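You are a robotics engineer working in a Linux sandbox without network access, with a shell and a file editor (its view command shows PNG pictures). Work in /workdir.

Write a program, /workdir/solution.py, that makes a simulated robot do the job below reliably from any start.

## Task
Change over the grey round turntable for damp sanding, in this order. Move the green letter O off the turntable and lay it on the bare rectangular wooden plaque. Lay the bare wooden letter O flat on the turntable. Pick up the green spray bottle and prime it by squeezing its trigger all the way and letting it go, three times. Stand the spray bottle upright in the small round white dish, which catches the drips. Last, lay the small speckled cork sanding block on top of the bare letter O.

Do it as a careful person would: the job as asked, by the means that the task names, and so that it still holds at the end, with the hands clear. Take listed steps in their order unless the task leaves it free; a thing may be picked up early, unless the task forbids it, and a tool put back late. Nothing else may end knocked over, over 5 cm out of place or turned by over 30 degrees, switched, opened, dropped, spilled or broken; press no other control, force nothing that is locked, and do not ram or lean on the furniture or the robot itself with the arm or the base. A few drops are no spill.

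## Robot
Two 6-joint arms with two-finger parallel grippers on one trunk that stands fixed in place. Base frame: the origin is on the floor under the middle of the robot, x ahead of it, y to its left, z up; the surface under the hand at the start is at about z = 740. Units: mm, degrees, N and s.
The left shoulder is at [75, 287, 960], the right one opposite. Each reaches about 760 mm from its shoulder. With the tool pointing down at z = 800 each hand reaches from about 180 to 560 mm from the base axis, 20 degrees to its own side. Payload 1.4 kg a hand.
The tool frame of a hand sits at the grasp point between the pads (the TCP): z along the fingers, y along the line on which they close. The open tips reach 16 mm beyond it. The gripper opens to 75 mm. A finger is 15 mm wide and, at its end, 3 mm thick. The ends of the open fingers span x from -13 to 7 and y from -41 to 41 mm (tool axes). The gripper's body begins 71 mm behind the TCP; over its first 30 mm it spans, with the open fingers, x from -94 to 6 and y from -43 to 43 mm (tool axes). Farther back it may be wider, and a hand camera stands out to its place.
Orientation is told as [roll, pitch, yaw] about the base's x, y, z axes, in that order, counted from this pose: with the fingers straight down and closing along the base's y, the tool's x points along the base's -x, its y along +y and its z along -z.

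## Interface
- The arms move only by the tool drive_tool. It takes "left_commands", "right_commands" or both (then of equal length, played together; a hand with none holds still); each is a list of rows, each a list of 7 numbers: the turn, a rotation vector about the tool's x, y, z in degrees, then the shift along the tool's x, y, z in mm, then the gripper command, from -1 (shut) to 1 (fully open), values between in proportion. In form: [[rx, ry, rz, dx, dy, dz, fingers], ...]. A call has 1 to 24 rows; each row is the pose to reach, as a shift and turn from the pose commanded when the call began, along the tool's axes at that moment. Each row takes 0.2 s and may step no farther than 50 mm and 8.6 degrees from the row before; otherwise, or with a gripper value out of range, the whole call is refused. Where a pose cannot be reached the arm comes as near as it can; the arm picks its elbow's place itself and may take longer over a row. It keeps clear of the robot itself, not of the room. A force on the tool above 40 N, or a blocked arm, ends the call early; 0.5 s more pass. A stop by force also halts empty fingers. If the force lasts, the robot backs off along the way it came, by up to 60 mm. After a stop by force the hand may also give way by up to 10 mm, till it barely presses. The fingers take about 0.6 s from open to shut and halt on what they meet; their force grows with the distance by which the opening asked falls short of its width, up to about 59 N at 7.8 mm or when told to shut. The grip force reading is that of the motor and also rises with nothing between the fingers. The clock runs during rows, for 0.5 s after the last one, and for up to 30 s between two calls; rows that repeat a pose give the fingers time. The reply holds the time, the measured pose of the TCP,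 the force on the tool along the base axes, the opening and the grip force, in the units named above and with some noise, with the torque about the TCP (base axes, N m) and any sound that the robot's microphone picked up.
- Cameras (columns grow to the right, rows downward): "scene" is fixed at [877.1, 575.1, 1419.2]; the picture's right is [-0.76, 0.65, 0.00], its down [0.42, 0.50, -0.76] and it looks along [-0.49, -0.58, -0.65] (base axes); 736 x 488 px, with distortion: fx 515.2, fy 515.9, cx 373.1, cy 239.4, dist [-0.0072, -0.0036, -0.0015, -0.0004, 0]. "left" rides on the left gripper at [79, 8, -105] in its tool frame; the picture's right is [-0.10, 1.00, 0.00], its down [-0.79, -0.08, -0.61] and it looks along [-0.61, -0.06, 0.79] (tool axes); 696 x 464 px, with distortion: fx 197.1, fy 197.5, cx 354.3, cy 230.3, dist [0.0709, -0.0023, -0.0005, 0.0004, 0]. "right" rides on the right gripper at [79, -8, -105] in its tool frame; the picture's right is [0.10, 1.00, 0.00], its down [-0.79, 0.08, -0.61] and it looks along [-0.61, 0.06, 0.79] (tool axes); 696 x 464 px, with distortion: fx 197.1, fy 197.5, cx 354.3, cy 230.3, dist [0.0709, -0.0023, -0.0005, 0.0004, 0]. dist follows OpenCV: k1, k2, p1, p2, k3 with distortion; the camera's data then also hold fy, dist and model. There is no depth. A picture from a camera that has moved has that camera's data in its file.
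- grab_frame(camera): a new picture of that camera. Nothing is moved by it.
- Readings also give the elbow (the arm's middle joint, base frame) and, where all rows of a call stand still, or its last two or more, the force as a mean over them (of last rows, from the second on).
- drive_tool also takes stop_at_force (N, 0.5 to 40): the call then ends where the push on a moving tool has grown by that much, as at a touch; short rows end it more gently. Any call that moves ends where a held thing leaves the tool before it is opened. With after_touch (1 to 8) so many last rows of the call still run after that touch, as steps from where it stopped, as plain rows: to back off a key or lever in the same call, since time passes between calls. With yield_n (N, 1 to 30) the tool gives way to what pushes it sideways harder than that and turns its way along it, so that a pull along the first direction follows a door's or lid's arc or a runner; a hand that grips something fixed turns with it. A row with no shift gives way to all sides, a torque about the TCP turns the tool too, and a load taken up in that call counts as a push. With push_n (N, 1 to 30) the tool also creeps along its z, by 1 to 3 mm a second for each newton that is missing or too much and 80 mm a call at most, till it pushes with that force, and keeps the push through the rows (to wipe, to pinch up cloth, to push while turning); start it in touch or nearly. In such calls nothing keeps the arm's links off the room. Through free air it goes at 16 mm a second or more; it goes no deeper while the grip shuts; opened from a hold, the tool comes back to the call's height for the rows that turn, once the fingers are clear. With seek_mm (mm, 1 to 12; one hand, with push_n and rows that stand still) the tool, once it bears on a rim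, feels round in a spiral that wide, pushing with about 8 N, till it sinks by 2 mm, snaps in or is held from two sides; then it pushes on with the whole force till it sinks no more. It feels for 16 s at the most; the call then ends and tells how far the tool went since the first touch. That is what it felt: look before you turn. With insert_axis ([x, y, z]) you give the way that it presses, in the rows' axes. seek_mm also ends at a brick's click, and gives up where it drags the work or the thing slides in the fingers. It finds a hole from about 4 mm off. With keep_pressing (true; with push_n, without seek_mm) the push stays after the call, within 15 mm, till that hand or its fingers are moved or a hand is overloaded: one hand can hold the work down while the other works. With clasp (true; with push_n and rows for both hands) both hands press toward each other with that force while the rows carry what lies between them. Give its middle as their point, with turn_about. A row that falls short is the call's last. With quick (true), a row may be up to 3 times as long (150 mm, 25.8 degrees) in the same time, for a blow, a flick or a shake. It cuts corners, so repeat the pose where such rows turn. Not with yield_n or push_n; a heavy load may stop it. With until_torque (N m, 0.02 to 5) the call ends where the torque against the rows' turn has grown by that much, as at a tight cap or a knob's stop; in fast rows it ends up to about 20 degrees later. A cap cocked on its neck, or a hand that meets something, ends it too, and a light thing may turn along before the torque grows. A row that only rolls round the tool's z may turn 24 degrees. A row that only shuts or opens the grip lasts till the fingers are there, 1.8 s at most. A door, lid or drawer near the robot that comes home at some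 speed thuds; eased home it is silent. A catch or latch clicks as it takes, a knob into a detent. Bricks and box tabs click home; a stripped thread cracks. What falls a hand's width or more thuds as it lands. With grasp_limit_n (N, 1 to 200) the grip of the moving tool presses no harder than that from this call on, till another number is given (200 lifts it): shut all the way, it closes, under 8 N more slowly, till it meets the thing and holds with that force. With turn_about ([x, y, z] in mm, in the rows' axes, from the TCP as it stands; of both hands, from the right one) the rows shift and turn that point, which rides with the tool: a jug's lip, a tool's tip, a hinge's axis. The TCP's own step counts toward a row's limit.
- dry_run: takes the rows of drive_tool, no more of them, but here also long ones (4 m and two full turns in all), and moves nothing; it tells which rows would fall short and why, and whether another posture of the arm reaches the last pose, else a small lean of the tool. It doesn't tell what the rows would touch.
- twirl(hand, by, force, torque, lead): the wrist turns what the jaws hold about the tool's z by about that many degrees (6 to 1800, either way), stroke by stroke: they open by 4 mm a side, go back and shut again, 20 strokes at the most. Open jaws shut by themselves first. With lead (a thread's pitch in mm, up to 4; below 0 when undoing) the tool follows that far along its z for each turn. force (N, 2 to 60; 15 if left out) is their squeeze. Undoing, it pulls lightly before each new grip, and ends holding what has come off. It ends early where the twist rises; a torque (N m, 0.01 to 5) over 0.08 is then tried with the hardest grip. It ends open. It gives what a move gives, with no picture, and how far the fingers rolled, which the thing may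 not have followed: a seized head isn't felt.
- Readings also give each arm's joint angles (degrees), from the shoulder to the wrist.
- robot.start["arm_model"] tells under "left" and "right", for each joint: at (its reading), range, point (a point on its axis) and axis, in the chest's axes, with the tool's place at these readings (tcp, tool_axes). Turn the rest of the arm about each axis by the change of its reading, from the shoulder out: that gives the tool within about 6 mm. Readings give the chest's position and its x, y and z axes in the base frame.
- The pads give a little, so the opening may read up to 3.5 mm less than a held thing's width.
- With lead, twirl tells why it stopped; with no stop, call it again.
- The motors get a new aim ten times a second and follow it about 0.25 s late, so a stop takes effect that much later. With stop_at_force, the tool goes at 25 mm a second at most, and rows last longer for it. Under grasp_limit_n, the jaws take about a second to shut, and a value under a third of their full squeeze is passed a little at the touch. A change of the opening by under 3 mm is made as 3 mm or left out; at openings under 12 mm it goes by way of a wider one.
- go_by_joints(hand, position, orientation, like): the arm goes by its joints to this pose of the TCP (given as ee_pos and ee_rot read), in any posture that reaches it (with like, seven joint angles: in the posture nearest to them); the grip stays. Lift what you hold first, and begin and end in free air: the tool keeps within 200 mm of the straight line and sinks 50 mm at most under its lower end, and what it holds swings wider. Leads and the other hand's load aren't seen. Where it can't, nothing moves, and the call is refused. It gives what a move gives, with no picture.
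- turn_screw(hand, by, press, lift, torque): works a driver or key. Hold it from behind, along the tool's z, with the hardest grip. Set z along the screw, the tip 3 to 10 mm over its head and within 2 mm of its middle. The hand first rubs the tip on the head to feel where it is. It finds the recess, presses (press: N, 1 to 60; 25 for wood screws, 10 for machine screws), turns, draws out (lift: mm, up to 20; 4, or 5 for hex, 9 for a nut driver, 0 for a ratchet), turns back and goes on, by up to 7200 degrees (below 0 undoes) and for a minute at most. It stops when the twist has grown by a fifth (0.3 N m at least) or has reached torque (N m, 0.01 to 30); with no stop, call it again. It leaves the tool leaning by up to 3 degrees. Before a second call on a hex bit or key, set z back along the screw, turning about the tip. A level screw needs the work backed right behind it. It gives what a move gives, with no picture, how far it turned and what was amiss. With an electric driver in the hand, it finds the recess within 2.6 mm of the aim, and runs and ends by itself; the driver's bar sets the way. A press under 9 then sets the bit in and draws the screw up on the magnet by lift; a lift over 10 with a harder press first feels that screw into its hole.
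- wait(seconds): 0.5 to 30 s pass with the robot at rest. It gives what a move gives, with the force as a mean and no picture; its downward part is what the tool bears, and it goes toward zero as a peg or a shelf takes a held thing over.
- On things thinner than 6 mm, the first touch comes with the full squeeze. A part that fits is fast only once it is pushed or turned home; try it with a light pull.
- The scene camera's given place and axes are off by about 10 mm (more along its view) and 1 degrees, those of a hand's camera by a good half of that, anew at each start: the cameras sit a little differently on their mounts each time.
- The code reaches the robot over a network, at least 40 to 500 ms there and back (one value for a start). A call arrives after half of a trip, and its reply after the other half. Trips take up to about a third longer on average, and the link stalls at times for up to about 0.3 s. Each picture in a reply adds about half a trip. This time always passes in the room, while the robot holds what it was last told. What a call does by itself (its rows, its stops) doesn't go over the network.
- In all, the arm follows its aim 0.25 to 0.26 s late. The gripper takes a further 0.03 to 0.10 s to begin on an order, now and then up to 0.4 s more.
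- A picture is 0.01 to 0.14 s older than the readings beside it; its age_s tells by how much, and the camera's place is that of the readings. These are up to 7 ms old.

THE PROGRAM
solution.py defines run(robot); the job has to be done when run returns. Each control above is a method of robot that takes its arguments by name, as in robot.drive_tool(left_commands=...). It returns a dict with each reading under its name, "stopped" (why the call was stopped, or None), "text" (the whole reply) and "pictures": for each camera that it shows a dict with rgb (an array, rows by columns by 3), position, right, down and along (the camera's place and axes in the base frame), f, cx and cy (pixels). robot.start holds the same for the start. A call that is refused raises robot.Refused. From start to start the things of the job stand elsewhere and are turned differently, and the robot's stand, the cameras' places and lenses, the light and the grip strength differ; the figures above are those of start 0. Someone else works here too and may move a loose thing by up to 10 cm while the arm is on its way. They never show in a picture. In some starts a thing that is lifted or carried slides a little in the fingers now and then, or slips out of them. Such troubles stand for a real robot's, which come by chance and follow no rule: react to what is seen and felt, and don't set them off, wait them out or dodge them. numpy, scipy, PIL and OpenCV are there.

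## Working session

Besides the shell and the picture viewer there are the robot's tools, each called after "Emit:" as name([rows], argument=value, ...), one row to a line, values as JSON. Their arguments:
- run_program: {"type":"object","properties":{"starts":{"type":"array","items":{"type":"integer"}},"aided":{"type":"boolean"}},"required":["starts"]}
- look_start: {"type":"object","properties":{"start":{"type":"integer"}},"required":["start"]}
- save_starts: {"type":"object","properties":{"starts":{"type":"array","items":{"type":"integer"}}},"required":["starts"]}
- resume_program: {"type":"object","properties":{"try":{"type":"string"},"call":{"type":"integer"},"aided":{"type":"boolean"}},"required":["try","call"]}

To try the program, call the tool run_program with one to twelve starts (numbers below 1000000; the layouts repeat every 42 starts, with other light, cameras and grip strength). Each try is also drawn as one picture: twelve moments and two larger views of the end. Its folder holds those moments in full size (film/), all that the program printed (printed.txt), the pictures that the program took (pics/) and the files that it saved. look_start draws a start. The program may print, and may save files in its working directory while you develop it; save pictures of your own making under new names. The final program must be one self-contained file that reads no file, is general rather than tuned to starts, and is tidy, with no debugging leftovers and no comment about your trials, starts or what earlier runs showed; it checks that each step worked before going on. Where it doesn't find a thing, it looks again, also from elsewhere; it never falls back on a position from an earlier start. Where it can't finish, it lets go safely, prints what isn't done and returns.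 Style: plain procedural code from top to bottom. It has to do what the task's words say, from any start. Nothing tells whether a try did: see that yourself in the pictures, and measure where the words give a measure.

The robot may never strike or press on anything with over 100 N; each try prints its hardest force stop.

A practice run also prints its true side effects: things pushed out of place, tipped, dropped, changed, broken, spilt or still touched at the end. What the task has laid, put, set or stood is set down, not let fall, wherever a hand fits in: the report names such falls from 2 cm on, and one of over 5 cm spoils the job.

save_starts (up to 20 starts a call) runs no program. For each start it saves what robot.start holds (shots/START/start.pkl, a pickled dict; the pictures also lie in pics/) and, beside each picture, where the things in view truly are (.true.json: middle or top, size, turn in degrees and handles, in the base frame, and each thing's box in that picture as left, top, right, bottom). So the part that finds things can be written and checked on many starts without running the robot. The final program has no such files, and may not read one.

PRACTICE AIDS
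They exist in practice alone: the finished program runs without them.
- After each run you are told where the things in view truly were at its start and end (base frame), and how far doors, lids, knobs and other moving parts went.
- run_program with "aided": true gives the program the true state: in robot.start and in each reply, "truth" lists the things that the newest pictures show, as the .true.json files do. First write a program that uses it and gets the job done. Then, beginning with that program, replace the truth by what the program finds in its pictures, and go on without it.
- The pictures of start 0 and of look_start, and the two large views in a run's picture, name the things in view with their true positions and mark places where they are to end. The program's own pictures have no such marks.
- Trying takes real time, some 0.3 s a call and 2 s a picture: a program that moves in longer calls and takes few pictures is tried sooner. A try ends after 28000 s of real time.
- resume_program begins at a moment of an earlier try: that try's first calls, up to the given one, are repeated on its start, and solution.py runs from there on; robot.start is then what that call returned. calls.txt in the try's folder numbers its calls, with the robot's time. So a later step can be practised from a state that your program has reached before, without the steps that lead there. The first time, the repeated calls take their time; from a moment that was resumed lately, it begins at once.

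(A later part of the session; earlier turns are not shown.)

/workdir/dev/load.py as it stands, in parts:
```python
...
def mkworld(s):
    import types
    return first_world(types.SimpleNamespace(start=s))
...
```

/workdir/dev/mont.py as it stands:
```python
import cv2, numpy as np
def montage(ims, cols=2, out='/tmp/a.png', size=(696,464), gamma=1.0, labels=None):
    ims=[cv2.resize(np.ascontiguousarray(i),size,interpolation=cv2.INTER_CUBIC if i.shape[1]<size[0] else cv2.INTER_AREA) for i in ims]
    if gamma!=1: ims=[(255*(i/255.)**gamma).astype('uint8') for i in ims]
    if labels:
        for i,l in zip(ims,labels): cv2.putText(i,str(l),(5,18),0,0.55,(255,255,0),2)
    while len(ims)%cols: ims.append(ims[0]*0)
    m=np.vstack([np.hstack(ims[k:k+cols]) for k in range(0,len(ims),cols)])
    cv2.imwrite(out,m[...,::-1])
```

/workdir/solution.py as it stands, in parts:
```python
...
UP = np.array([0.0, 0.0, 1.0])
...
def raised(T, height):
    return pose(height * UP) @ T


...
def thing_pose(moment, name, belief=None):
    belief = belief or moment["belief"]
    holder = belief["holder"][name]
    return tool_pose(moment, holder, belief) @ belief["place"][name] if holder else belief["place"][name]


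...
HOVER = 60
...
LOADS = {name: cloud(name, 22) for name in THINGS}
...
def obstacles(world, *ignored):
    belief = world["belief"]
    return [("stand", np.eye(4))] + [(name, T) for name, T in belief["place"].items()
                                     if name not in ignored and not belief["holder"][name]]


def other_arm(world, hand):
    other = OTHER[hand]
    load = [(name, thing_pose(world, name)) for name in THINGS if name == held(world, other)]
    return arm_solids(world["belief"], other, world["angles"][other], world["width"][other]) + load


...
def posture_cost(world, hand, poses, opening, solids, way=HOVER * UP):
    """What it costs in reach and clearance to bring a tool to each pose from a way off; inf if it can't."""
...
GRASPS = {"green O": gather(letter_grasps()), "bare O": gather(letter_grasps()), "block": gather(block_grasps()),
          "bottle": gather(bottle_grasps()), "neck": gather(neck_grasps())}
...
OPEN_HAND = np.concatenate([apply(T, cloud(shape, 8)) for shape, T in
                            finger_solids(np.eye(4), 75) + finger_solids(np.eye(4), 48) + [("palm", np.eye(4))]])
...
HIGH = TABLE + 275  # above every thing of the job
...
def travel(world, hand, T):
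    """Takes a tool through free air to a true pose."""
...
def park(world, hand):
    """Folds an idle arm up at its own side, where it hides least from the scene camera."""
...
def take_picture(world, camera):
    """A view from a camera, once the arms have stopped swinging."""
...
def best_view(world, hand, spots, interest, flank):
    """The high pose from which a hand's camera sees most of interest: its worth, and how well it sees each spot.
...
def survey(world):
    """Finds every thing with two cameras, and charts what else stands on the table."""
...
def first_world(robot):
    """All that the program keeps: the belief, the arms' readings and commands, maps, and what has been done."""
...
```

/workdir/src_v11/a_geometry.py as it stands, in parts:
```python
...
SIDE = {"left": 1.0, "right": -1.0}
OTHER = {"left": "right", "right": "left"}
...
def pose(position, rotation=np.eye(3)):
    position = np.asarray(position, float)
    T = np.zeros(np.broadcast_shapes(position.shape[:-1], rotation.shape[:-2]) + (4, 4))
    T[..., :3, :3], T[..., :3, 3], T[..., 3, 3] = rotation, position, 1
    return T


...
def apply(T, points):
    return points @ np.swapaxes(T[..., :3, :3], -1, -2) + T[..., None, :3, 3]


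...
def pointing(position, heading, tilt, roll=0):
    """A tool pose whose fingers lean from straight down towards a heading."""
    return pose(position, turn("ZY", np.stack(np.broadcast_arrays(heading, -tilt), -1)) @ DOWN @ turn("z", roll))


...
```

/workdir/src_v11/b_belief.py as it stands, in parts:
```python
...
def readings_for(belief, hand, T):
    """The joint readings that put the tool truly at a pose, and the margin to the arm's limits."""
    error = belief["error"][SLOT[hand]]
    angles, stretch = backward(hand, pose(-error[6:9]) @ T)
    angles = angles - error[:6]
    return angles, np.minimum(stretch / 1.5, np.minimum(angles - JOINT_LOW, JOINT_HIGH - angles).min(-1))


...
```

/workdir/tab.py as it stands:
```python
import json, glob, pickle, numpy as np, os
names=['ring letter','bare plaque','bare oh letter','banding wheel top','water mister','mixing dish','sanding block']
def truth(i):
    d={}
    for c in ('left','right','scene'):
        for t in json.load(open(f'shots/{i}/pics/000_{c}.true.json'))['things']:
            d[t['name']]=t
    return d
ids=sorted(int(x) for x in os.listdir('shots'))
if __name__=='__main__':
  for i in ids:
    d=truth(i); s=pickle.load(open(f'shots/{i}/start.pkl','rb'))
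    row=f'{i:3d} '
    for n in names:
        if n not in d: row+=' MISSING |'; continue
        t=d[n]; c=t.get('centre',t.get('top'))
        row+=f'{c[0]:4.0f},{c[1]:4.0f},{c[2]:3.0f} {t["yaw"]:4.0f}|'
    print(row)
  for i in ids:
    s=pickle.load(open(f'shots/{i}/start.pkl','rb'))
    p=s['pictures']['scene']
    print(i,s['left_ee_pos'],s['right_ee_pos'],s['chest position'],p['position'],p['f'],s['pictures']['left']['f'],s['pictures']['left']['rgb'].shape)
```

View /tmp/a.png

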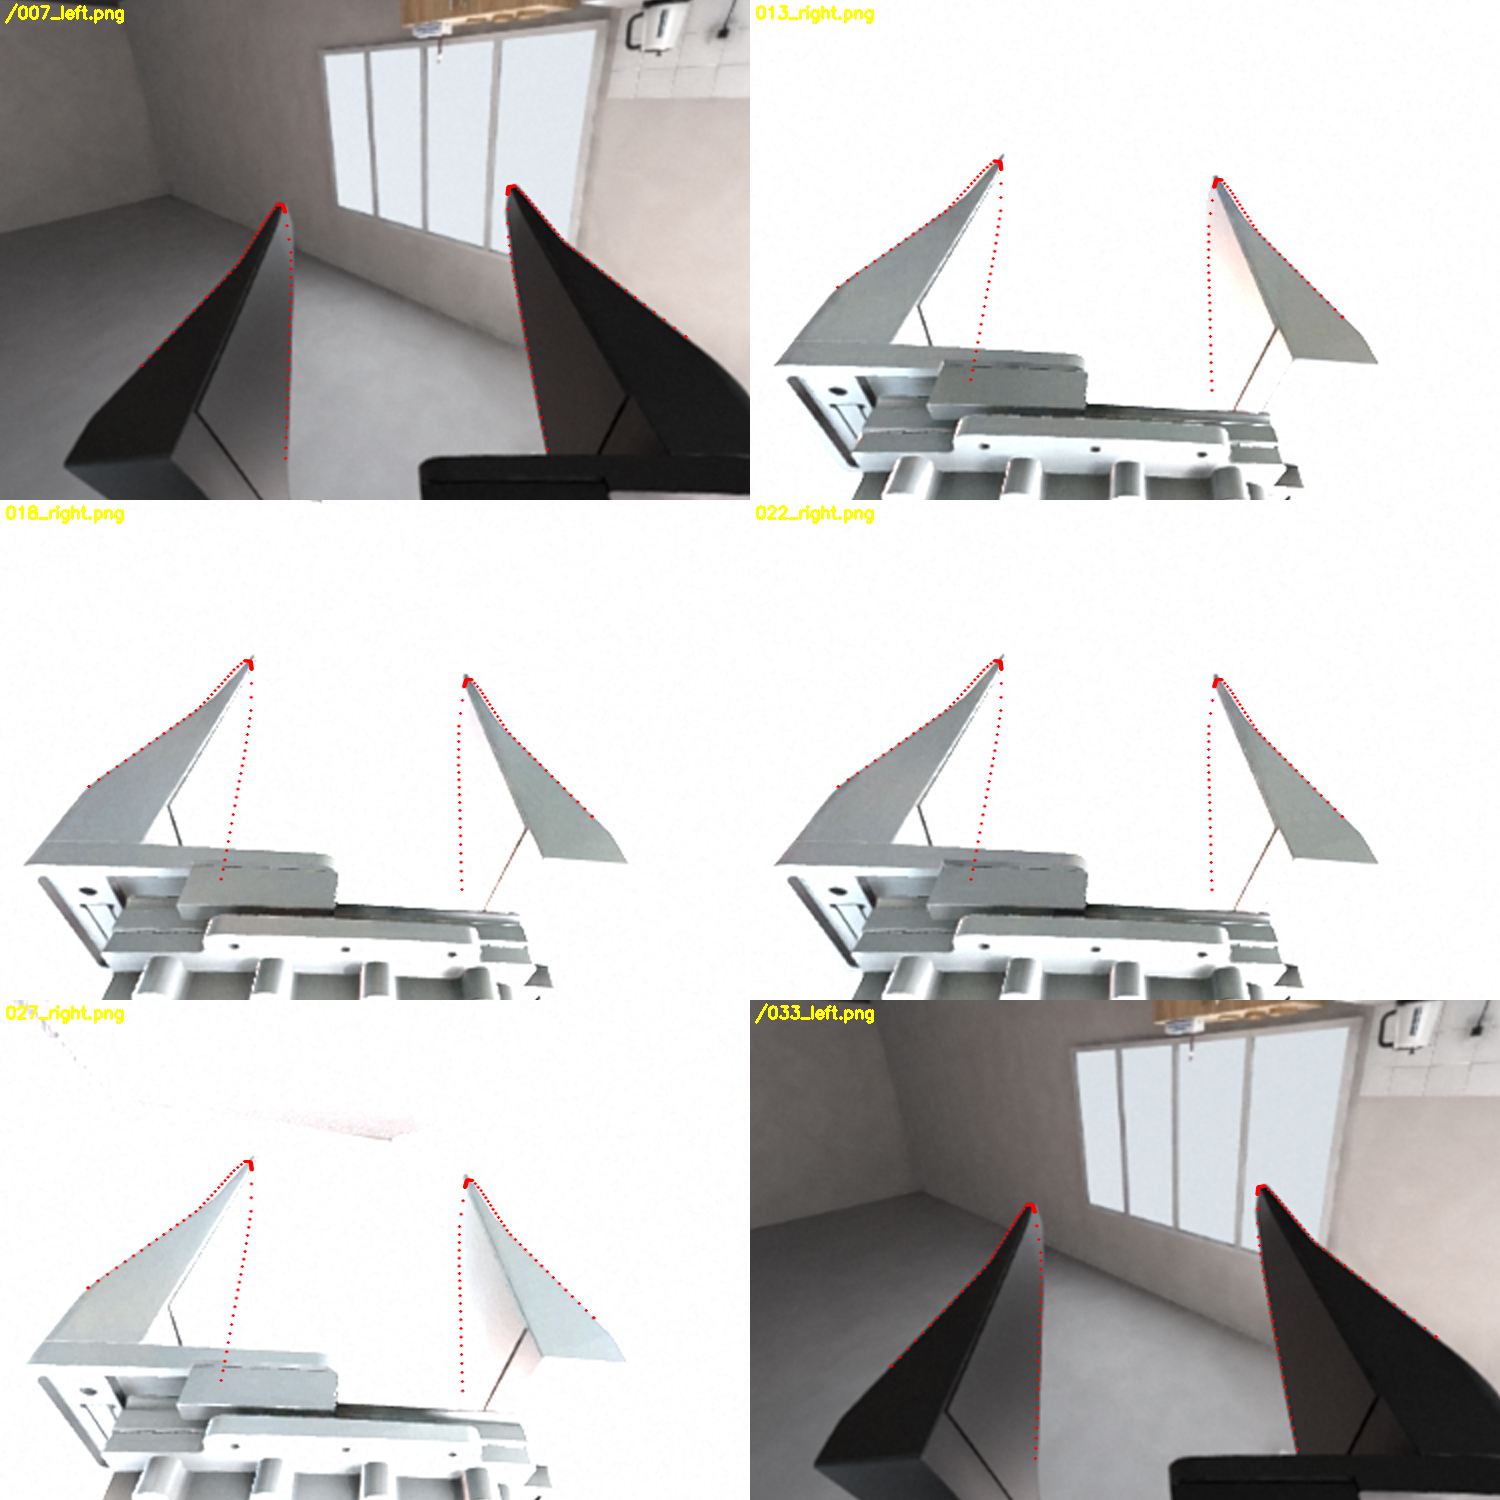

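```bash
cd /workdir; python - <<'E'
import sys; sys.path.insert(0,'dev')
from mont import *
fs=['000_scene','000_left','000_right','027_right']
montage([cv2.imread(f'runs/064_start4063/pics/{f}.png')[...,::-1] for f in fs],cols=2,labels=fs,out='/tmp/a.png')
import pickle
s=pickle.load(open('shots/4063/start.pkl','rb')); print(s['text'][:1500])
E
```

```text
time_s: 0.0
left_ee_pos: [304.5, 132.9, 992.2]
left_ee_rot: [-0.6, 0.3, -0.2]
left_contact_force: [0.3, 0.1, -0.1]
left_ft_torque: [-0.04, 0.0, 0.01]
left_width: 74.9
left_finger_force: 0.0
left_joint angles: [29.8, 13.5, 0.0, 86.7, 79.7, 89.4, 29.6]
left_elbow: [130.9, 258.9, 1216.9]
right_ee_pos: [269.5, -451.5, 1020.9]
right_ee_rot: [-0.6, 0.1, -0.4]
right_contact_force: [-0.6, -0.2, 0.6]
right_ft_torque: [-0.01, 0.01, 0.0]
right_width: 74.9
right_finger_force: 0.0
right_joint angles: [-30.6, 5.4, 0.0, 89.5, 84.8, 90.5, -30.3]
right_elbow: [99.0, -323.1, 1223.0]
chest position: [0.0, -0.1, 960.0]
chest axes: [[1.0, 0.0, 0.0], [0.0, 1.0, 0.0], [0.0, 0.0, 1.0]]
```

View /tmp/a.png

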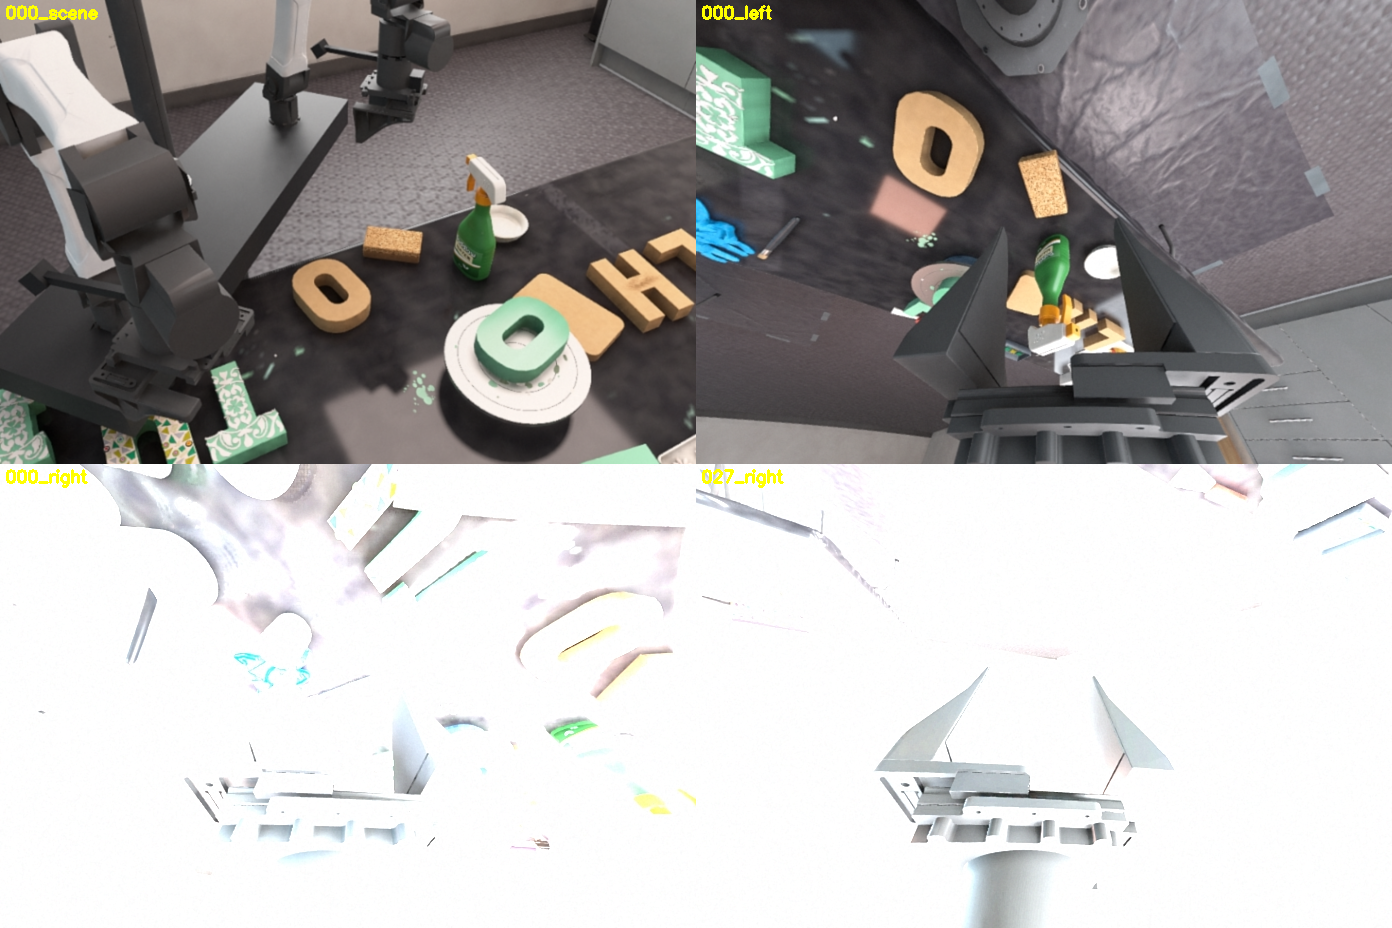

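```bash
cd /workdir; cat > dev/t64.py <<'E'
import glob,cv2,numpy as np,os
seen={}
for d in glob.glob('runs/*_start*')+glob.glob('shots/*'):
    st=int(d.split('start')[-1].split('/')[-1])
    if st in seen or not os.path.exists(d+'/pics/000_left.png'): continue
    ims=[cv2.imread(d+f'/pics/000_{c}.png') for c in ('scene','left','right')]
    if any(i is None for i in ims): continue
    seen[st]=[(np.median(i.mean(2)),(i.min(2)>250).mean(),np.percentile(i.mean(2),5)) for i in ims]
print(len(seen))
A=np.array(list(seen.values())); S=list(seen)
np.set_printoptions(precision=2,suppress=True,linewidth=160)
for k,c in enumerate(('scene','left','right')):
    print(c,'median',np.percentile(A[:,k,0],[0,1,5,50,95,99,100]),'sat',np.percentile(A[:,k,1],[50,95,99,100]),'p5',np.percentile(A[:,k,2],[0,50,95,99,100]))
    o=np.argsort(-A[:,k,0]); print('  ',[(S[i],S[i]%42,int(A[i,k,0])) for i in o[:8]], [(S[i],int(A[i,k,0])) for i in o[-3:]])
print([(s,[int(x[0]) for x in v]) for s,v in seen.items() if s%42==4063%42])
E
python dev/t64.py
```

```text
269
scene median [ 63.67  64.12  71.67  84.33 104.4  116.88 122.  ] sat [0.01 0.04 0.05 0.06] p5 [23.33 37.67 47.   54.09 59.  ]
   [(25, 25, 122), (453, 33, 119), (4033, 1, 117), (4, 4, 116), (1021, 13, 112), (3051, 27, 112), (459, 39, 111), (1014, 6, 110)] [(427, 63), (3055, 63), (3032, 63)]
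left median [ 58.67  65.45  73.    90.   110.33 123.39 133.  ] sat [0.   0.03 0.05 0.06] p5 [27.33 40.67 52.2  58.44 61.33]
   [(3037, 13, 133), (1021, 13, 130), (4068, 36, 126), (3062, 38, 122), (49, 7, 121), (39, 39, 121), (45, 3, 119), (3051, 27, 117)] [(43, 65), (3065, 63), (1033, 58)]
right median [ 55.67  62.35  70.8   86.   108.4  125.01 254.67] sat [0.   0.03 0.04 0.86] p5 [ 14.67  37.67  48.    54.55 213.67]
   [(4063, 31, 254), (4068, 36, 137), (4042, 10, 130), (3063, 39, 122), (39, 39, 121), (1021, 13, 117), (55, 13, 116), (4032, 0, 113)] [(96, 61), (21, 57), (4044, 55)]
[(31, [88, 79, 70]), (4063, [88, 100, 254]), (1039, [83, 95, 83]), (2047, [87, 89, 65]), (3055, [63, 84, 80]), (451, [87, 80, 70])]
```

```bash
cd /workdir; cat src/d_*.py
```

```text
# ---------------------------------------------------------------- clearance
# For planning, a hand is a set of balls in its tool frame: x, y, z, radius and the gap it likes.

HAND_BALLS = ([(88, y, -126, 14, 25) for y in (-7, 7)] + [(55, 0, -127, 10, 25), (20, 0, -127, 12, 25)]
              + [(-44, 0, z, 32, 30) for z in (-125, -160, -195)] + [(-78, 0, -118, 20, 25)]
              + [(x, y, -82, 24, 25) for x in (-12, -45, -78) for y in (-27, 27)])
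FINGER_BALLS = [(-8, 12, -50, 15, 15), (-40, 12, -52, 15, 15), (-70, 12, -58, 15, 15), (-3, 6, -25, 9, 10),
                (-28, 6, -26, 9, 10), (1, 3, -6, 5, 7), (-15, 3, -4, 5, 7), (2, 2, 11, 4, 6), (-5, 2, 7, 4, 6)]
ARM_BALLS = [(0.6, 40), (1, 48), (1.25, 42), (1.5, 40), (1.75, 40), (2, 42), (2.5, 42), (3, 42), (3.7, 38)]
HOVER = 60
REGRASP = 6
LOADS = {name: cloud(name, 22) for name in THINGS}


def balls(belief, hand, angles, opening):
    """The middles, radii and wanted gaps of the balls that stand for a hand and its arm."""
    T, joints = true_arm(belief, hand, angles)
    fingers = [(x, side * (y + opening / 2), *others) for x, y, *others in FINGER_BALLS for side in (-1, 1)]
    own = np.array(HAND_BALLS + fingers)
    along, radii = np.array(ARM_BALLS).T
    shares = np.maximum(0, 1 - np.abs(along[:, None] - np.arange(5)))
    return (np.concatenate([apply(T, own[:, :3]), shares @ joints], -2),
            np.r_[own[:, 3], radii], np.r_[own[:, 4], np.full(len(radii), 35)])


def obstacles(world, *ignored):
    belief = world["belief"]
    return [("stand", np.eye(4))] + [(name, T) for name, T in belief["place"].items()
                                     if name not in ignored and not belief["holder"][name]]


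def other_arm(world, hand):
    other = OTHER[hand]
    load = [(name, thing_pose(world, name)) for name in THINGS if name == held(world, other)]
    return arm_solids(world["belief"], other, world["angles"][other], world["width"][other]) + load


def clutter_gap(world, points):
    """How far points are from what else stands on the table, taken as the taller the farther out it is."""
    top = TABLE + 36 + 190 * ramp(charted(world["outside"], points), 240, 560)
    return corner_distance(charted(world["clutter gap"], points), points[..., 2] - top)


def arm_gaps(world, hand, angles, opening, solids):
    """For each ball its gap to known things, table and own arm, its gap to other things, and the gap it likes."""
    points, radii, wanted = balls(world["belief"], hand, angles, opening)
    known = np.minimum(distance(solids, points, 85), points[..., 2] - TABLE)
    count = len(HAND_BALLS)
    shoulder, upper_arm = np.array([60, 300 * SIDE[hand], 900]), points[..., -len(ARM_BALLS), None, :]
    for own in (shoulder, shoulder + 60 * UP, (shoulder + 2 * upper_arm) / 3, upper_arm):
        known[..., :count] = np.minimum(known[..., :count], norm(points[..., :count, :] - own, axis=-1) - 45)
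    return known - radii, clutter_gap(world, points) - radii, wanted


def posture_cost(world, hand, poses, opening, solids, way=HOVER * UP):
    """What it costs in reach and clearance to bring a tool to each pose from a way off; inf if it can't."""
    flat = poses.reshape(-1, 4, 4)
    way = np.broadcast_to(way, poses.shape[:-2] + (3,)).reshape(-1, 3)
    cost = np.zeros(len(flat))
    for share in (0, 1):
        live = np.flatnonzero(np.isfinite(cost))
        angles, margin = readings_for(world["belief"], hand, pose(share * way[live]) @ flat[live])
        strain = 6 * ramp(margin, 22, 2) ** 2 + 16 * ramp(margin, 10, 2) + 5 * ramp(angles[:, 0], 50, 90) ** 2
        cost[live] = np.maximum(cost[live], np.where(margin > 2, strain, np.inf))
        live, angles = live[margin > 2], angles[margin > 2]
        for part_of in np.array_split(np.arange(len(live)), 1 + len(live) // 3000):
            known, other, wanted = arm_gaps(world, hand, angles[part_of], opening, solids)
            tight = 10 * ramp(known, wanted, 2) ** 2 + 30 * ramp(known, 0.5 * wanted, 0) ** 2 * (wanted > 20)
            tight = np.where(known > 1.5, tight, np.inf).max(-1, initial=0)
            tight += 12 * (ramp(other, 0.6 * wanted, -6) ** 2).max(-1, initial=0)
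            cost[live[part_of]] += tight * (1 - 0.6 * share)
    return cost.reshape(poses.shape[:-2])


def holding_cost(world, hand, poses, grasps, *conditions):
    """The posture cost of each grasp of a thing in each of some poses, reckoned a few grasps at a time."""
    batches = np.array_split(grasps, 1 + len(grasps) * len(poses) // 30000)
    return np.concatenate([posture_cost(world, hand, poses @ batch[:, None], *conditions) for batch in batches])


def resting_cost(world, name, poses, solids, wanted):
    """What it costs in clearance to lower a thing to each pose."""
    points = apply(poses, LOADS[name])
    known = np.min([distance(solids, points + height * UP, wanted).min(-1) for height in (2, 25, 50)], 0)
    other = clutter_gap(world, points).min(-1)
    return np.where(known > 2, 12 * ramp(known, wanted, 0) ** 2, np.inf) + 14 * ramp(other, 0.6 * wanted, -8) ** 2


# ---------------------------------------------------------------- grasps and goals

def pinch(point, heading, tilt, depth):
    """The tool pose that sinks the pads to a depth round a point of a top face, and their length there."""
    T = pointing([0, 0, 0], heading, tilt)
    pad = apply(T, PAD)
    sunk = pad[:, 2] < pad[:, 2].min() + depth
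    forwards = np.array([np.cos(np.radians(heading)), np.sin(np.radians(heading)), 0])
    span = pad[sunk] @ forwards
    return pose(point - forwards * (span.min() + span.max()) / 2 - (pad[:, 2].min() + depth) * UP) @ T, np.ptp(span)


PAD = np.array([(x, 0, z + 1) for z in np.arange(-45, 14.5) for x in (6, np.interp(z, *np.array(FINGER).T[:2]))])
TILTS = (-15, 0, 15, 27, 36, 42, 47, 52, 56, 60, 64)


def letter_grasps():
    """Across the wall of an O, with one finger in its hole.

    At a straight wall the hand may lean back from the O to reach farther. In a bend, fingers that
    come in flat are apt to twist it.
    """
    holds = (21, 0, 0), (15, 0, 1.5), (18, 11, 5), (15, 21, 9)
    for end, heading, tilt, (depth, lean, cost) in product((0, 180), (90, 270), TILTS, holds):
        half = pose([0, 0, 0], turn("z", end))
        T, length = pinch([0, 0, depth / 2], heading, tilt, depth)
        cost += 1.5 * ramp(abs(tilt - 20), 20, 45)
        for y in (-16, -8, 0, 8, 16):
            if length < 60 - 2 * abs(y):
                yield half @ pose([37, y, 31 - depth / 2], turn("y", lean)) @ T, cost + (y / 16) ** 2
        for angle in range(18, 180, 18):
            if length < 26 and not lean:
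                in_bend = half @ pose([0, 21, 0], turn("z", angle)) @ pose([37, 0, 31 - depth / 2])
                yield in_bend @ T, cost + 12 + 13 * ramp(tilt, 27, 56)


def block_grasps():
    """Across the block's width, best near its middle."""
    for x, heading, tilt, (depth, cost) in product((-25, -12, 0, 12, 25), (0, 180), TILTS, ((20, 0), (14, 1.5))):
        yield pinch([x, 0, 30], heading, tilt, depth)[0], (x / 18) ** 2 + cost + ramp(abs(tilt - 20), 20, 45)


def bottle_grasps():
    """Across the head, which leaves the trigger and the collar free for the other hand."""
    for x, heading, tilt in product((-14, -2, 10), (0, 180), range(-10, 76, 5)):
        yield pinch([x, 0, 223], heading, tilt, 25)[0], ((x + 2) / 10) ** 2 + 2 * ramp(abs(tilt - 30), 15, 45)


def neck_grasps():
    """Across the neck of a fallen bottle from a broad side, in the ways that keep clear of its head and shoulder."""
    for side, askew, (tilt, roll) in product((90, -90), (-24, -12, 0, 12, 24), ((50, 180), (63, 180), (76, 180),
                                                                                (90, 180), (96, 0), (108, 0))):
        if abs(askew) < 20 or tilt not in (50, 96):
            yield pointing([0, 0, 148], side + askew, tilt, roll) @ pose([4, 0, -2]), (askew / 12) ** 2


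def gather(grasps):
    return tuple(np.array(column) for column in zip(*grasps))


GRASPS = {"green O": gather(letter_grasps()), "bare O": gather(letter_grasps()), "block": gather(block_grasps()),
          "bottle": gather(bottle_grasps()), "neck": gather(neck_grasps())}
WIDTHS = {"green O": 36, "bare O": 36, "block": 62, "bottle": 26}
OPENINGS = {"green O": 64, "bare O": 64, "block": 75, "bottle": 70, "neck": 52}


def taken_as(world, name):
    """The kind of grasp that a thing needs: its own, or for a bottle that has fallen over, that of the neck."""
    return "neck" if name == "bottle" and lean_of(thing_pose(world, name)) > 45 else name


def squared(grasps):
    """What grasps become when the closing pads have turned the thing's upright sides flat against them."""
    closing = grasps[..., :3, 1]
    righting = Rotation.from_rotvec(np.cross(closing, unit(closing * [1, 1, 0])))
    return pose(grasps[..., :3, 3], righting.as_matrix() @ grasps[..., :3, :3])


def goals(world, name, target, fine=False):
    """The poses in which a thing may be laid on its target, with what each costs.

    Far away, few are in reach. There an O may be laid at the plaque's near end, to be pushed on later.
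    """
    base = world["belief"]["place"][target]
    base = pose(world["aim off"][name]) @ level(base, base[2, 3])
    step = 5 if fine or np.hypot(base[0, 3] - 60, abs(base[1, 3]) - 300) > 690 else 10
    if target == "plaque":
        along, across = np.arange(-60, 61, 12 * step / 10), np.arange(-39, 40, 3)
    else:
        along = across = {"turntable": [-30, -15, 0, 15, 30], "bare O": [-10, 0, 10], "dish": [0]}[target]
    x, y, heading = np.meshgrid(along, across, np.arange(0, 360, step), indexing="ij")
    rotations = turn("z", heading.ravel()).reshape(x.shape + (3, 3))
    poses = base @ pose(np.stack([x, y, 0 * x + TOPS[target]], -1), rotations)
    cost = {"plaque": 7, "bare O": 1}.get(target, 0) * ramp(np.abs(heading % 180 - 90), 0, 45)
    if target == "plaque":
        steady = corner_distance(np.abs(x) - 36, np.abs(y) - 15) < 25
        cost += np.where(steady, np.minimum(x ** 2 / 100, 4 + np.abs(x) / 5) + y ** 2 / 100, np.inf)
    else:
        cost += (x ** 2 + y ** 2) / (200 if target == "turntable" else 40)
    solids = obstacles(world, name, target, *CARRIERS.get(target, ()))
    cost += [resting_cost(world, name, row, solids, 10) for row in poses]
    keep = np.isfinite(cost) & (np.argsort(np.argsort(cost, 1), 1) < 3) & (cost < cost.min() + 25)
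    return poses[keep], cost[keep] - cost.min()


def free_spots(world, name):
    """Poses near the job's things at which a thing can be put down for a while, with their costs."""
    step, margin, headings = (6, 200, np.arange(0, 360, 30)) if name == "bottle" else (7, 60, np.arange(0, 180, 22.5))
    firm = (world["outside"] < margin) & (world["off table"] < -25)
    places = FIELD[::step, ::step][firm[::step, ::step]] + TABLE * UP
    here = thing_pose(world, name)[None, :3, 3] * [1, 1, 0]
    places = np.vstack([places, here + ground(world["belief"], name, here) * UP])
    poses = pose(places[:, None], turn("z", headings))
    cost = resting_cost(world, name, poses, obstacles(world, name), 30) + 6 * ramp(poses[..., 0, 3], 260, 200)
    if name == "green O" and places[-1, 2] > TABLE + 40:
        cost[-1] = 0
    return poses[cost < 6], cost[cost < 6]


def spots_out_of_the_way(world, name):
    """Free spots for a thing, which cost the more the nearer they are to the arms' ways to the other things."""
    poses, cost = free_spots(world, name)
    ways = np.array([(1 - share) * np.array([60, 300 * side]) + share * thing_pose(world, other)[:2, 3]
                     for side in SIDE.values() for other in ("turntable", "plaque", "bare O")
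                     for share in (0.5, 0.65, 0.8, 1)])
    cost = cost + 20 * ramp(norm(poses[:, None, :2, 3] - ways, axis=-1).min(1), 230, 60)
    cost = cost + 5 * ramp(norm(poses[:, :2, 3] - thing_pose(world, "dish")[:2, 3], axis=1), 180, 100)
    cheapest = np.argsort(cost)[:400]
    return poses[cheapest], cost[cheapest]


def laying_cost(world, hand, name, grasps, ends):
    """What it costs to lay a thing down in each of some poses, for each grasp."""
    return holding_cost(world, hand, ends[0], grasps, OPENINGS[name] - 10, obstacles(world, name)) + ends[1]


def cheapest_laying(world, name, ends):
    """The onward cost for a plan whose end is one of some poses."""
    return lambda hand, grasps: laying_cost(world, hand, name, grasps, ends).min(1, initial=np.inf)


def plan(world, name, onward_cost):
    """The cheapest way to take a thing for its next use, at once or by way of a free spot.

    onward_cost(hand, grasps) tells what that use costs. Returns the whole cost, the hand, its grasp
    and the spot to go to first, if any.
    """
    now, solids, kind = world["belief"]["place"][name], obstacles(world, name), taken_as(world, name)
    (grasps, grasp_cost), opening = GRASPS[kind], OPENINGS[kind]
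    holds = squared(grasps)
    distrust = sum(8 * ramp(np.max(apart(grasps, failed), 0), 25, 0) for failed in world["failed grasps"][name])
    taking = {hand: grasp_cost + distrust + posture_cost(world, hand, now @ grasps, opening, solids) for hand in SIDE}
    options = [(np.inf, None, None, None)]
    for hand in SIDE:
        able = np.flatnonzero(taking[hand] < taking[hand].min() + 40)
        if len(able):
            total = taking[hand][able] + onward_cost(hand, holds[able])
            options.append((total.min(), hand, grasps[able[total.argmin()]], None))
    spots, spot_cost = free_spots(world, name)
    if min(option[0] for option in options) > REGRASP + 4 and len(spots):
        onwards = np.full(len(spots), np.inf)
        for hand in SIDE:
            using = grasp_cost + onward_cost(hand, holds)
            able = np.argsort(using)[:60]
            total = holding_cost(world, hand, spots, grasps[able], opening, solids).T + using[able]
            onwards = np.minimum(onwards, total.min(1))
        useful = np.argsort(onwards + spot_cost)[:150]
        for hand in SIDE:
            able = np.argsort(taking[hand])[:200]
            total = holding_cost(world, hand, spots[useful], holds[able], opening, solids).T + taking[hand][able]
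            total += (onwards + spot_cost)[useful, None] + REGRASP
            spot, grasp = np.unravel_index(total.argmin(), total.shape)
            options.append((total.min(), hand, grasps[able[grasp]], spots[useful[spot]]))
    return min(options, key=lambda option: option[0])


def best_push(world, name, target):
    """The push with shut fingertips that best brings an O to its target's middle: what it gains and the hand.

    Then, in the O's frame, the tool's first and last pose and the pose that the O gets.
    """
    course, askew, tilt, length = np.array(list(product(range(0, 360, 12), range(-40, 41, 20), TILTS[3:-1],
                                                        range(18, 49, 6)))).T
    T, ahead = thing_pose(world, name), turn("z", course)[..., 0]
    wall = 65 - side_distance(SHAPES[name][0]["rows"], -65 * ahead)
    touch = pointing(21 * UP - (wall[:, None] + 12) * ahead, course + askew, tilt)
    pushed = pose(length[:, None] * ahead)
    first, last = pose(-20 * ahead) @ touch, pushed @ touch
    before, after = ((inv(thing_pose(world, target)) @ U)[..., :2, 3] ** 2 @ [1, 2] for U in (T, T @ pushed))
    gain = (before - after) / 50 - np.abs(askew) / 20
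    gain -= resting_cost(world, name, T @ pushed, obstacles(world, name, target), 10)
    gains = {hand: gain - posture_cost(world, hand, T @ first, 0, obstacles(world))
             - posture_cost(world, hand, T @ last, 0, obstacles(world, name), 10 * UP) for hand in SIDE}
    hand = max(SIDE, key=lambda arm: gains[arm].max())
    best = gains[hand].argmax()
    return gains[hand][best], hand, first[best], last[best], pushed[best]


def bottle_in_the_way(world, name, target):
    """Whether it is the bottle that makes a thing hard to bring to its target."""
    def cost(case):
        return plan(case, name, cheapest_laying(case, name, goals(case, name, target)))[0]

    usual = cost(world)
    return usual > 19 and usual > cost({**world, "belief": without(world["belief"], "bottle")}) + 8


# The squeezing hand comes from the side, with one finger before the trigger and one behind the collar.
SQUEEZES = np.array([pointing([-15.5, 0, height], heading, tilt, roll) @ pose([0, 0, 4]) for heading in (90, -90)
                     for height, tilt, roll in ((150, 90, 0), (152.5, 96, 0), (155, 102, 0), (163, 60, 180),
                                                (164, 70, 180), (165, 80, 180), (166, 90, 180))])
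OPEN_HAND = np.concatenate([apply(T, cloud(shape, 8)) for shape, T in
                            finger_solids(np.eye(4), 75) + finger_solids(np.eye(4), 48) + [("palm", np.eye(4))]])
RUN_IN = 70


def priming_options(world, holder, grasps):
    """For each grasp of the bottle: the least cost of priming, the bottle's pose and the other hand's squeeze."""
    solids = obstacles(world, "bottle")
    places = FIELD[::12, ::12][world["outside"][::12, ::12] < 300]
    places = places[(np.abs(places[:, 0] - 420) < 200) & (np.abs(places[:, 1]) < 330)]
    places = (places[:, None] + np.outer(TABLE + np.array([55, 95, 135]), UP)).reshape(-1, 3)
    poses = pose(places[:, None], turn("z", np.arange(0, 360, 15))).reshape(-1, 4, 4)
    load, middle = apply(poses, LOADS["bottle"]), poses[:, :3, 3]
    below = middle * [1, 1, 0] + (TABLE + 10) * UP
    cost = (12 * ramp(np.minimum(distance(solids, load), clutter_gap(world, load)).min(1), 40, 10) ** 2
            + 3 * ramp(np.minimum(distance(solids, below, 100), clutter_gap(world, below)), 100, 0)
            + (middle[:, 2] - TABLE) / 25 + np.maximum(charted(world["outside"], middle), 0) / 40 + poses[:, 0, 0] - 1)
    poses, cost = poses[cost < 14], cost[cost < 14]
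    tools = poses[:, None] @ SQUEEZES
    cost = cost[:, None] + posture_cost(world, OTHER[holder], tools, 75, solids, -RUN_IN * tools[..., :3, 2])
    keep = np.argsort(cost.min(1))[:500]
    poses, cost = poses[keep], cost[keep]
    holding = holding_cost(world, holder, poses, grasps, WIDTHS["bottle"], solids, 10 * UP)
    gaps = np.array([distance(finger_solids(grasp, WIDTHS["bottle"]) + [("palm", grasp), ("camera", grasp)],
                              apply(SQUEEZES, OPEN_HAND), 30).min(1) for grasp in grasps])
    total = cost + holding[..., None] + np.where(gaps > 4, 12 * ramp(gaps, 25, 0) ** 2, np.inf)[:, None]
    place, squeeze = np.unravel_index(total.reshape(len(grasps), -1).argmin(1), cost.shape)
    return total.min((1, 2)), poses[place], SQUEEZES[squeeze]
```

```bash
cd /workdir; python - <<'E'
import sys; sys.path.insert(0,'/workdir/dev')
from load import *
W=mkworld(pickle.load(open('shots/4063/start.pkl','rb')))
b=W['belief']
hand='right'; s=SIDE[hand]; w=OTHER[hand]
for P in ([420,s*100,1020],[400,s*60,1020]):
  P=np.array(P,float)
  hb=np.degrees(np.arctan2(P[1]-300*s,P[0]-60)); hw=np.degrees(np.arctan2(P[1]+300*s,P[0]-60))
  for tilt in (10,25,40): print('blind',P,hb,tilt,readings_for(b,hand,pointing(P,hb,tilt)))
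  for ask in (-40,0,40):
    for tilt in (60,75):
      T=pointing(P,hw+ask,tilt)@pose([-50,0,-125])
      print(ask,tilt,T[:3,3],readings_for(b,w,T), apply(inv(T@W['mount'][w]),P[None]))
E
```

```text
blind [ 420. -100. 1020.] 29.054604099077146 10 (array([29.1, 37.1, 44.8, 88.1, 90. , -0. ]), np.float64(-0.05305340253067925))
blind [ 420. -100. 1020.] 29.054604099077146 25 (array([29.1, 18.1, 75.3, 61.6, 90. , -0. ]), np.float64(26.38008264714307))
blind [ 420. -100. 1020.] 29.054604099077146 40 (array([29.1,  4.1, 97.6, 38.3, 90. , -0. ]), np.float64(49.70530746331118))
-40 60 [ 417.1  -16.8 1125.8] (array([ 28.9,  22.7,  58. ,  57.6,  42. , -39.9]), np.float64(25.333474781086693)) [[  -4.8 -118.2  199.4]]
-40 75 [ 416.3    7.7 1100.6] (array([ 22.2,   9.8,  92.4,  20.9,  28.2, -30. ]), np.float64(26.201695339193552)) [[  -4.8 -118.2  199.4]]
0 60 [ 364.3  -38.1 1125.8] (array([48. ,  0.8, 89.2, 30. , 90. ,  0. ]), np.float64(57.980394560781704)) [[  -4.8 -118.2  199.4]]
0 75 [ 347.9  -19.9 1100.6] (array([ 48. , -13.7, 120. ,  -1.3,  90. ,  -0. ]), np.float64(55.032719374502065)) [[  -4.8 -118.2  199.4]]
40 60 [ 337.6  -88.4 1125.8] (array([ 67.1,  22.7,  58. ,  57.6, 138. ,  39.9]), np.float64(25.333474781086654)) [[  -4.8 -118.2  199.4]]
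40 75 [ 313.3  -85.  1100.6] (array([ 73.8,   9.8,  92.4,  20.9, 151.8,  30. ]), np.float64(26.201695339193492)) [[  -4.8 -118.2  199.4]]
blind [ 400.  -60. 1020.] 35.21759296819271 10 (array([35.2, 38.9, 41.8, 89.3, 90. , -0. ]), np.float64(-1.2841342974382997))
blind [ 400.  -60. 1020.] 35.21759296819271 25 (array([35.2, 19.2, 73.9, 62. , 90. ,  0. ]), np.float64(26.018569356061953))
blind [ 400.  -60. 1020.] 35.21759296819271 40 (array([35.2,  5.1, 96.6, 38.4, 90. ,  0. ]), np.float64(49.62555830529229))
-40 60 [ 395.1   23.1 1125.8] (array([ 25.3,  12.8,  70.9,  56.6,  40.6, -42.4]), np.float64(31.42177267091131)) [[  -4.8 -118.2  199.4]]
-40 75 [ 393.7   47.6 1100.6] (array([ 17.7,   2.1, 100.2,  24.5,  25.6, -34. ]), np.float64(23.62102551572487)) [[  -4.8 -118.2  199.4]]
0 60 [ 342.8    0.5 1125.8] (array([46.6, -8.4, 97.7, 30.7, 90. , -0. ]), np.float64(57.327136813274336)) [[  -4.8 -118.2  199.4]]
0 75 [ 326.    18.4 1100.6] (array([ 46.6, -23.6, 126.6,   2. ,  90. ,  -0. ]), np.float64(48.43453684453523)) [[  -4.8 -118.2  199.4]]
40 60 [ 317.3  -50.4 1125.8] (array([ 68. ,  12.8,  70.9,  56.6, 139.4,  42.4]), np.float64(31.42177267091131)) [[  -4.8 -118.2  199.4]]
40 75 [ 292.9  -47.5 1100.6] (array([ 75.6,   2.1, 100.2,  24.5, 154.4,  34. ]), np.float64(23.621025515724824)) [[  -4.8 -118.2  199.4]]
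```

```bash
cd /workdir; cat > dev/exp_blind.py <<'E'


def run(robot):
    import pickle
    world = first_world(robot)
    survey(world)
    out = []
    def snap(tag, hand, cameras):
        for camera in cameras:
            view = take_picture(world, camera)
            out.append((tag, hand, {k: v for k, v in view.items() if k not in ("colours", "image")}, np.uint8(view["image"] * 255 + 0.5), world["belief"]))
    for hand in SIDE:
        s, watcher = SIDE[hand], OTHER[hand]
        try:
            park(world, watcher)
            P = np.array([420, s * 60, HIGH + 15])
            travel(world, hand, pointing(P, -s * 34, 30))
            snap("air", hand, ["scene"])
            for swings in ((5, 15, 25), (40, 50), (65, 75)):
                swing, tilt, far = np.array(list(product(swings, (55, 65, 75), (140, 170, 200, 230)))).T
                poses = pointing(P, s * swing, tilt) @ pose(np.c_[-50 + 0 * far, 0 * far, -far])
                cost = posture_cost(world, watcher, poses, 75, obstacles(world) + other_arm(world, watcher), 0 * UP) + far / 30
                k = cost.argmin()
                print(hand, swing[k], tilt[k], far[k], cost[k])
                if np.isfinite(cost[k]):
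                    travel(world, watcher, poses[k])
                    snap("air", hand, [watcher])
            park(world, watcher)
            for name in ("bare O", "bottle"):
                grasps, cost = GRASPS[name]
                T = thing_pose(world, name) @ grasps
                cost = cost + posture_cost(world, hand, T, 75, obstacles(world, name))
                if cost.min() < 25:
                    T = raised(T[cost.argmin()], HOVER)
                    travel(world, hand, T)
                    snap(name, hand, ["scene"])
                    spots = np.vstack([apply(T, OPEN_HAND[:400:8]), apply(thing_pose(world, name), LOADS[name][::3])])
                    worth, _, U, _ = best_view(world, watcher, spots, np.full(len(spots), 1 / len(spots)), 0 * UP)
                    print(hand, name, worth)
                    if worth > 0.05:
                        travel(world, watcher, U)
                        snap(name, hand, [watcher])
                        park(world, watcher)
            park(world, hand)
        except RuntimeError as trouble:
            print(trouble)
    pickle.dump(out, open("blind.pkl", "wb"))
E
cat src/[a-f]_*.py dev/exp_blind.py > solution.py
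```

```text
(no output)
```

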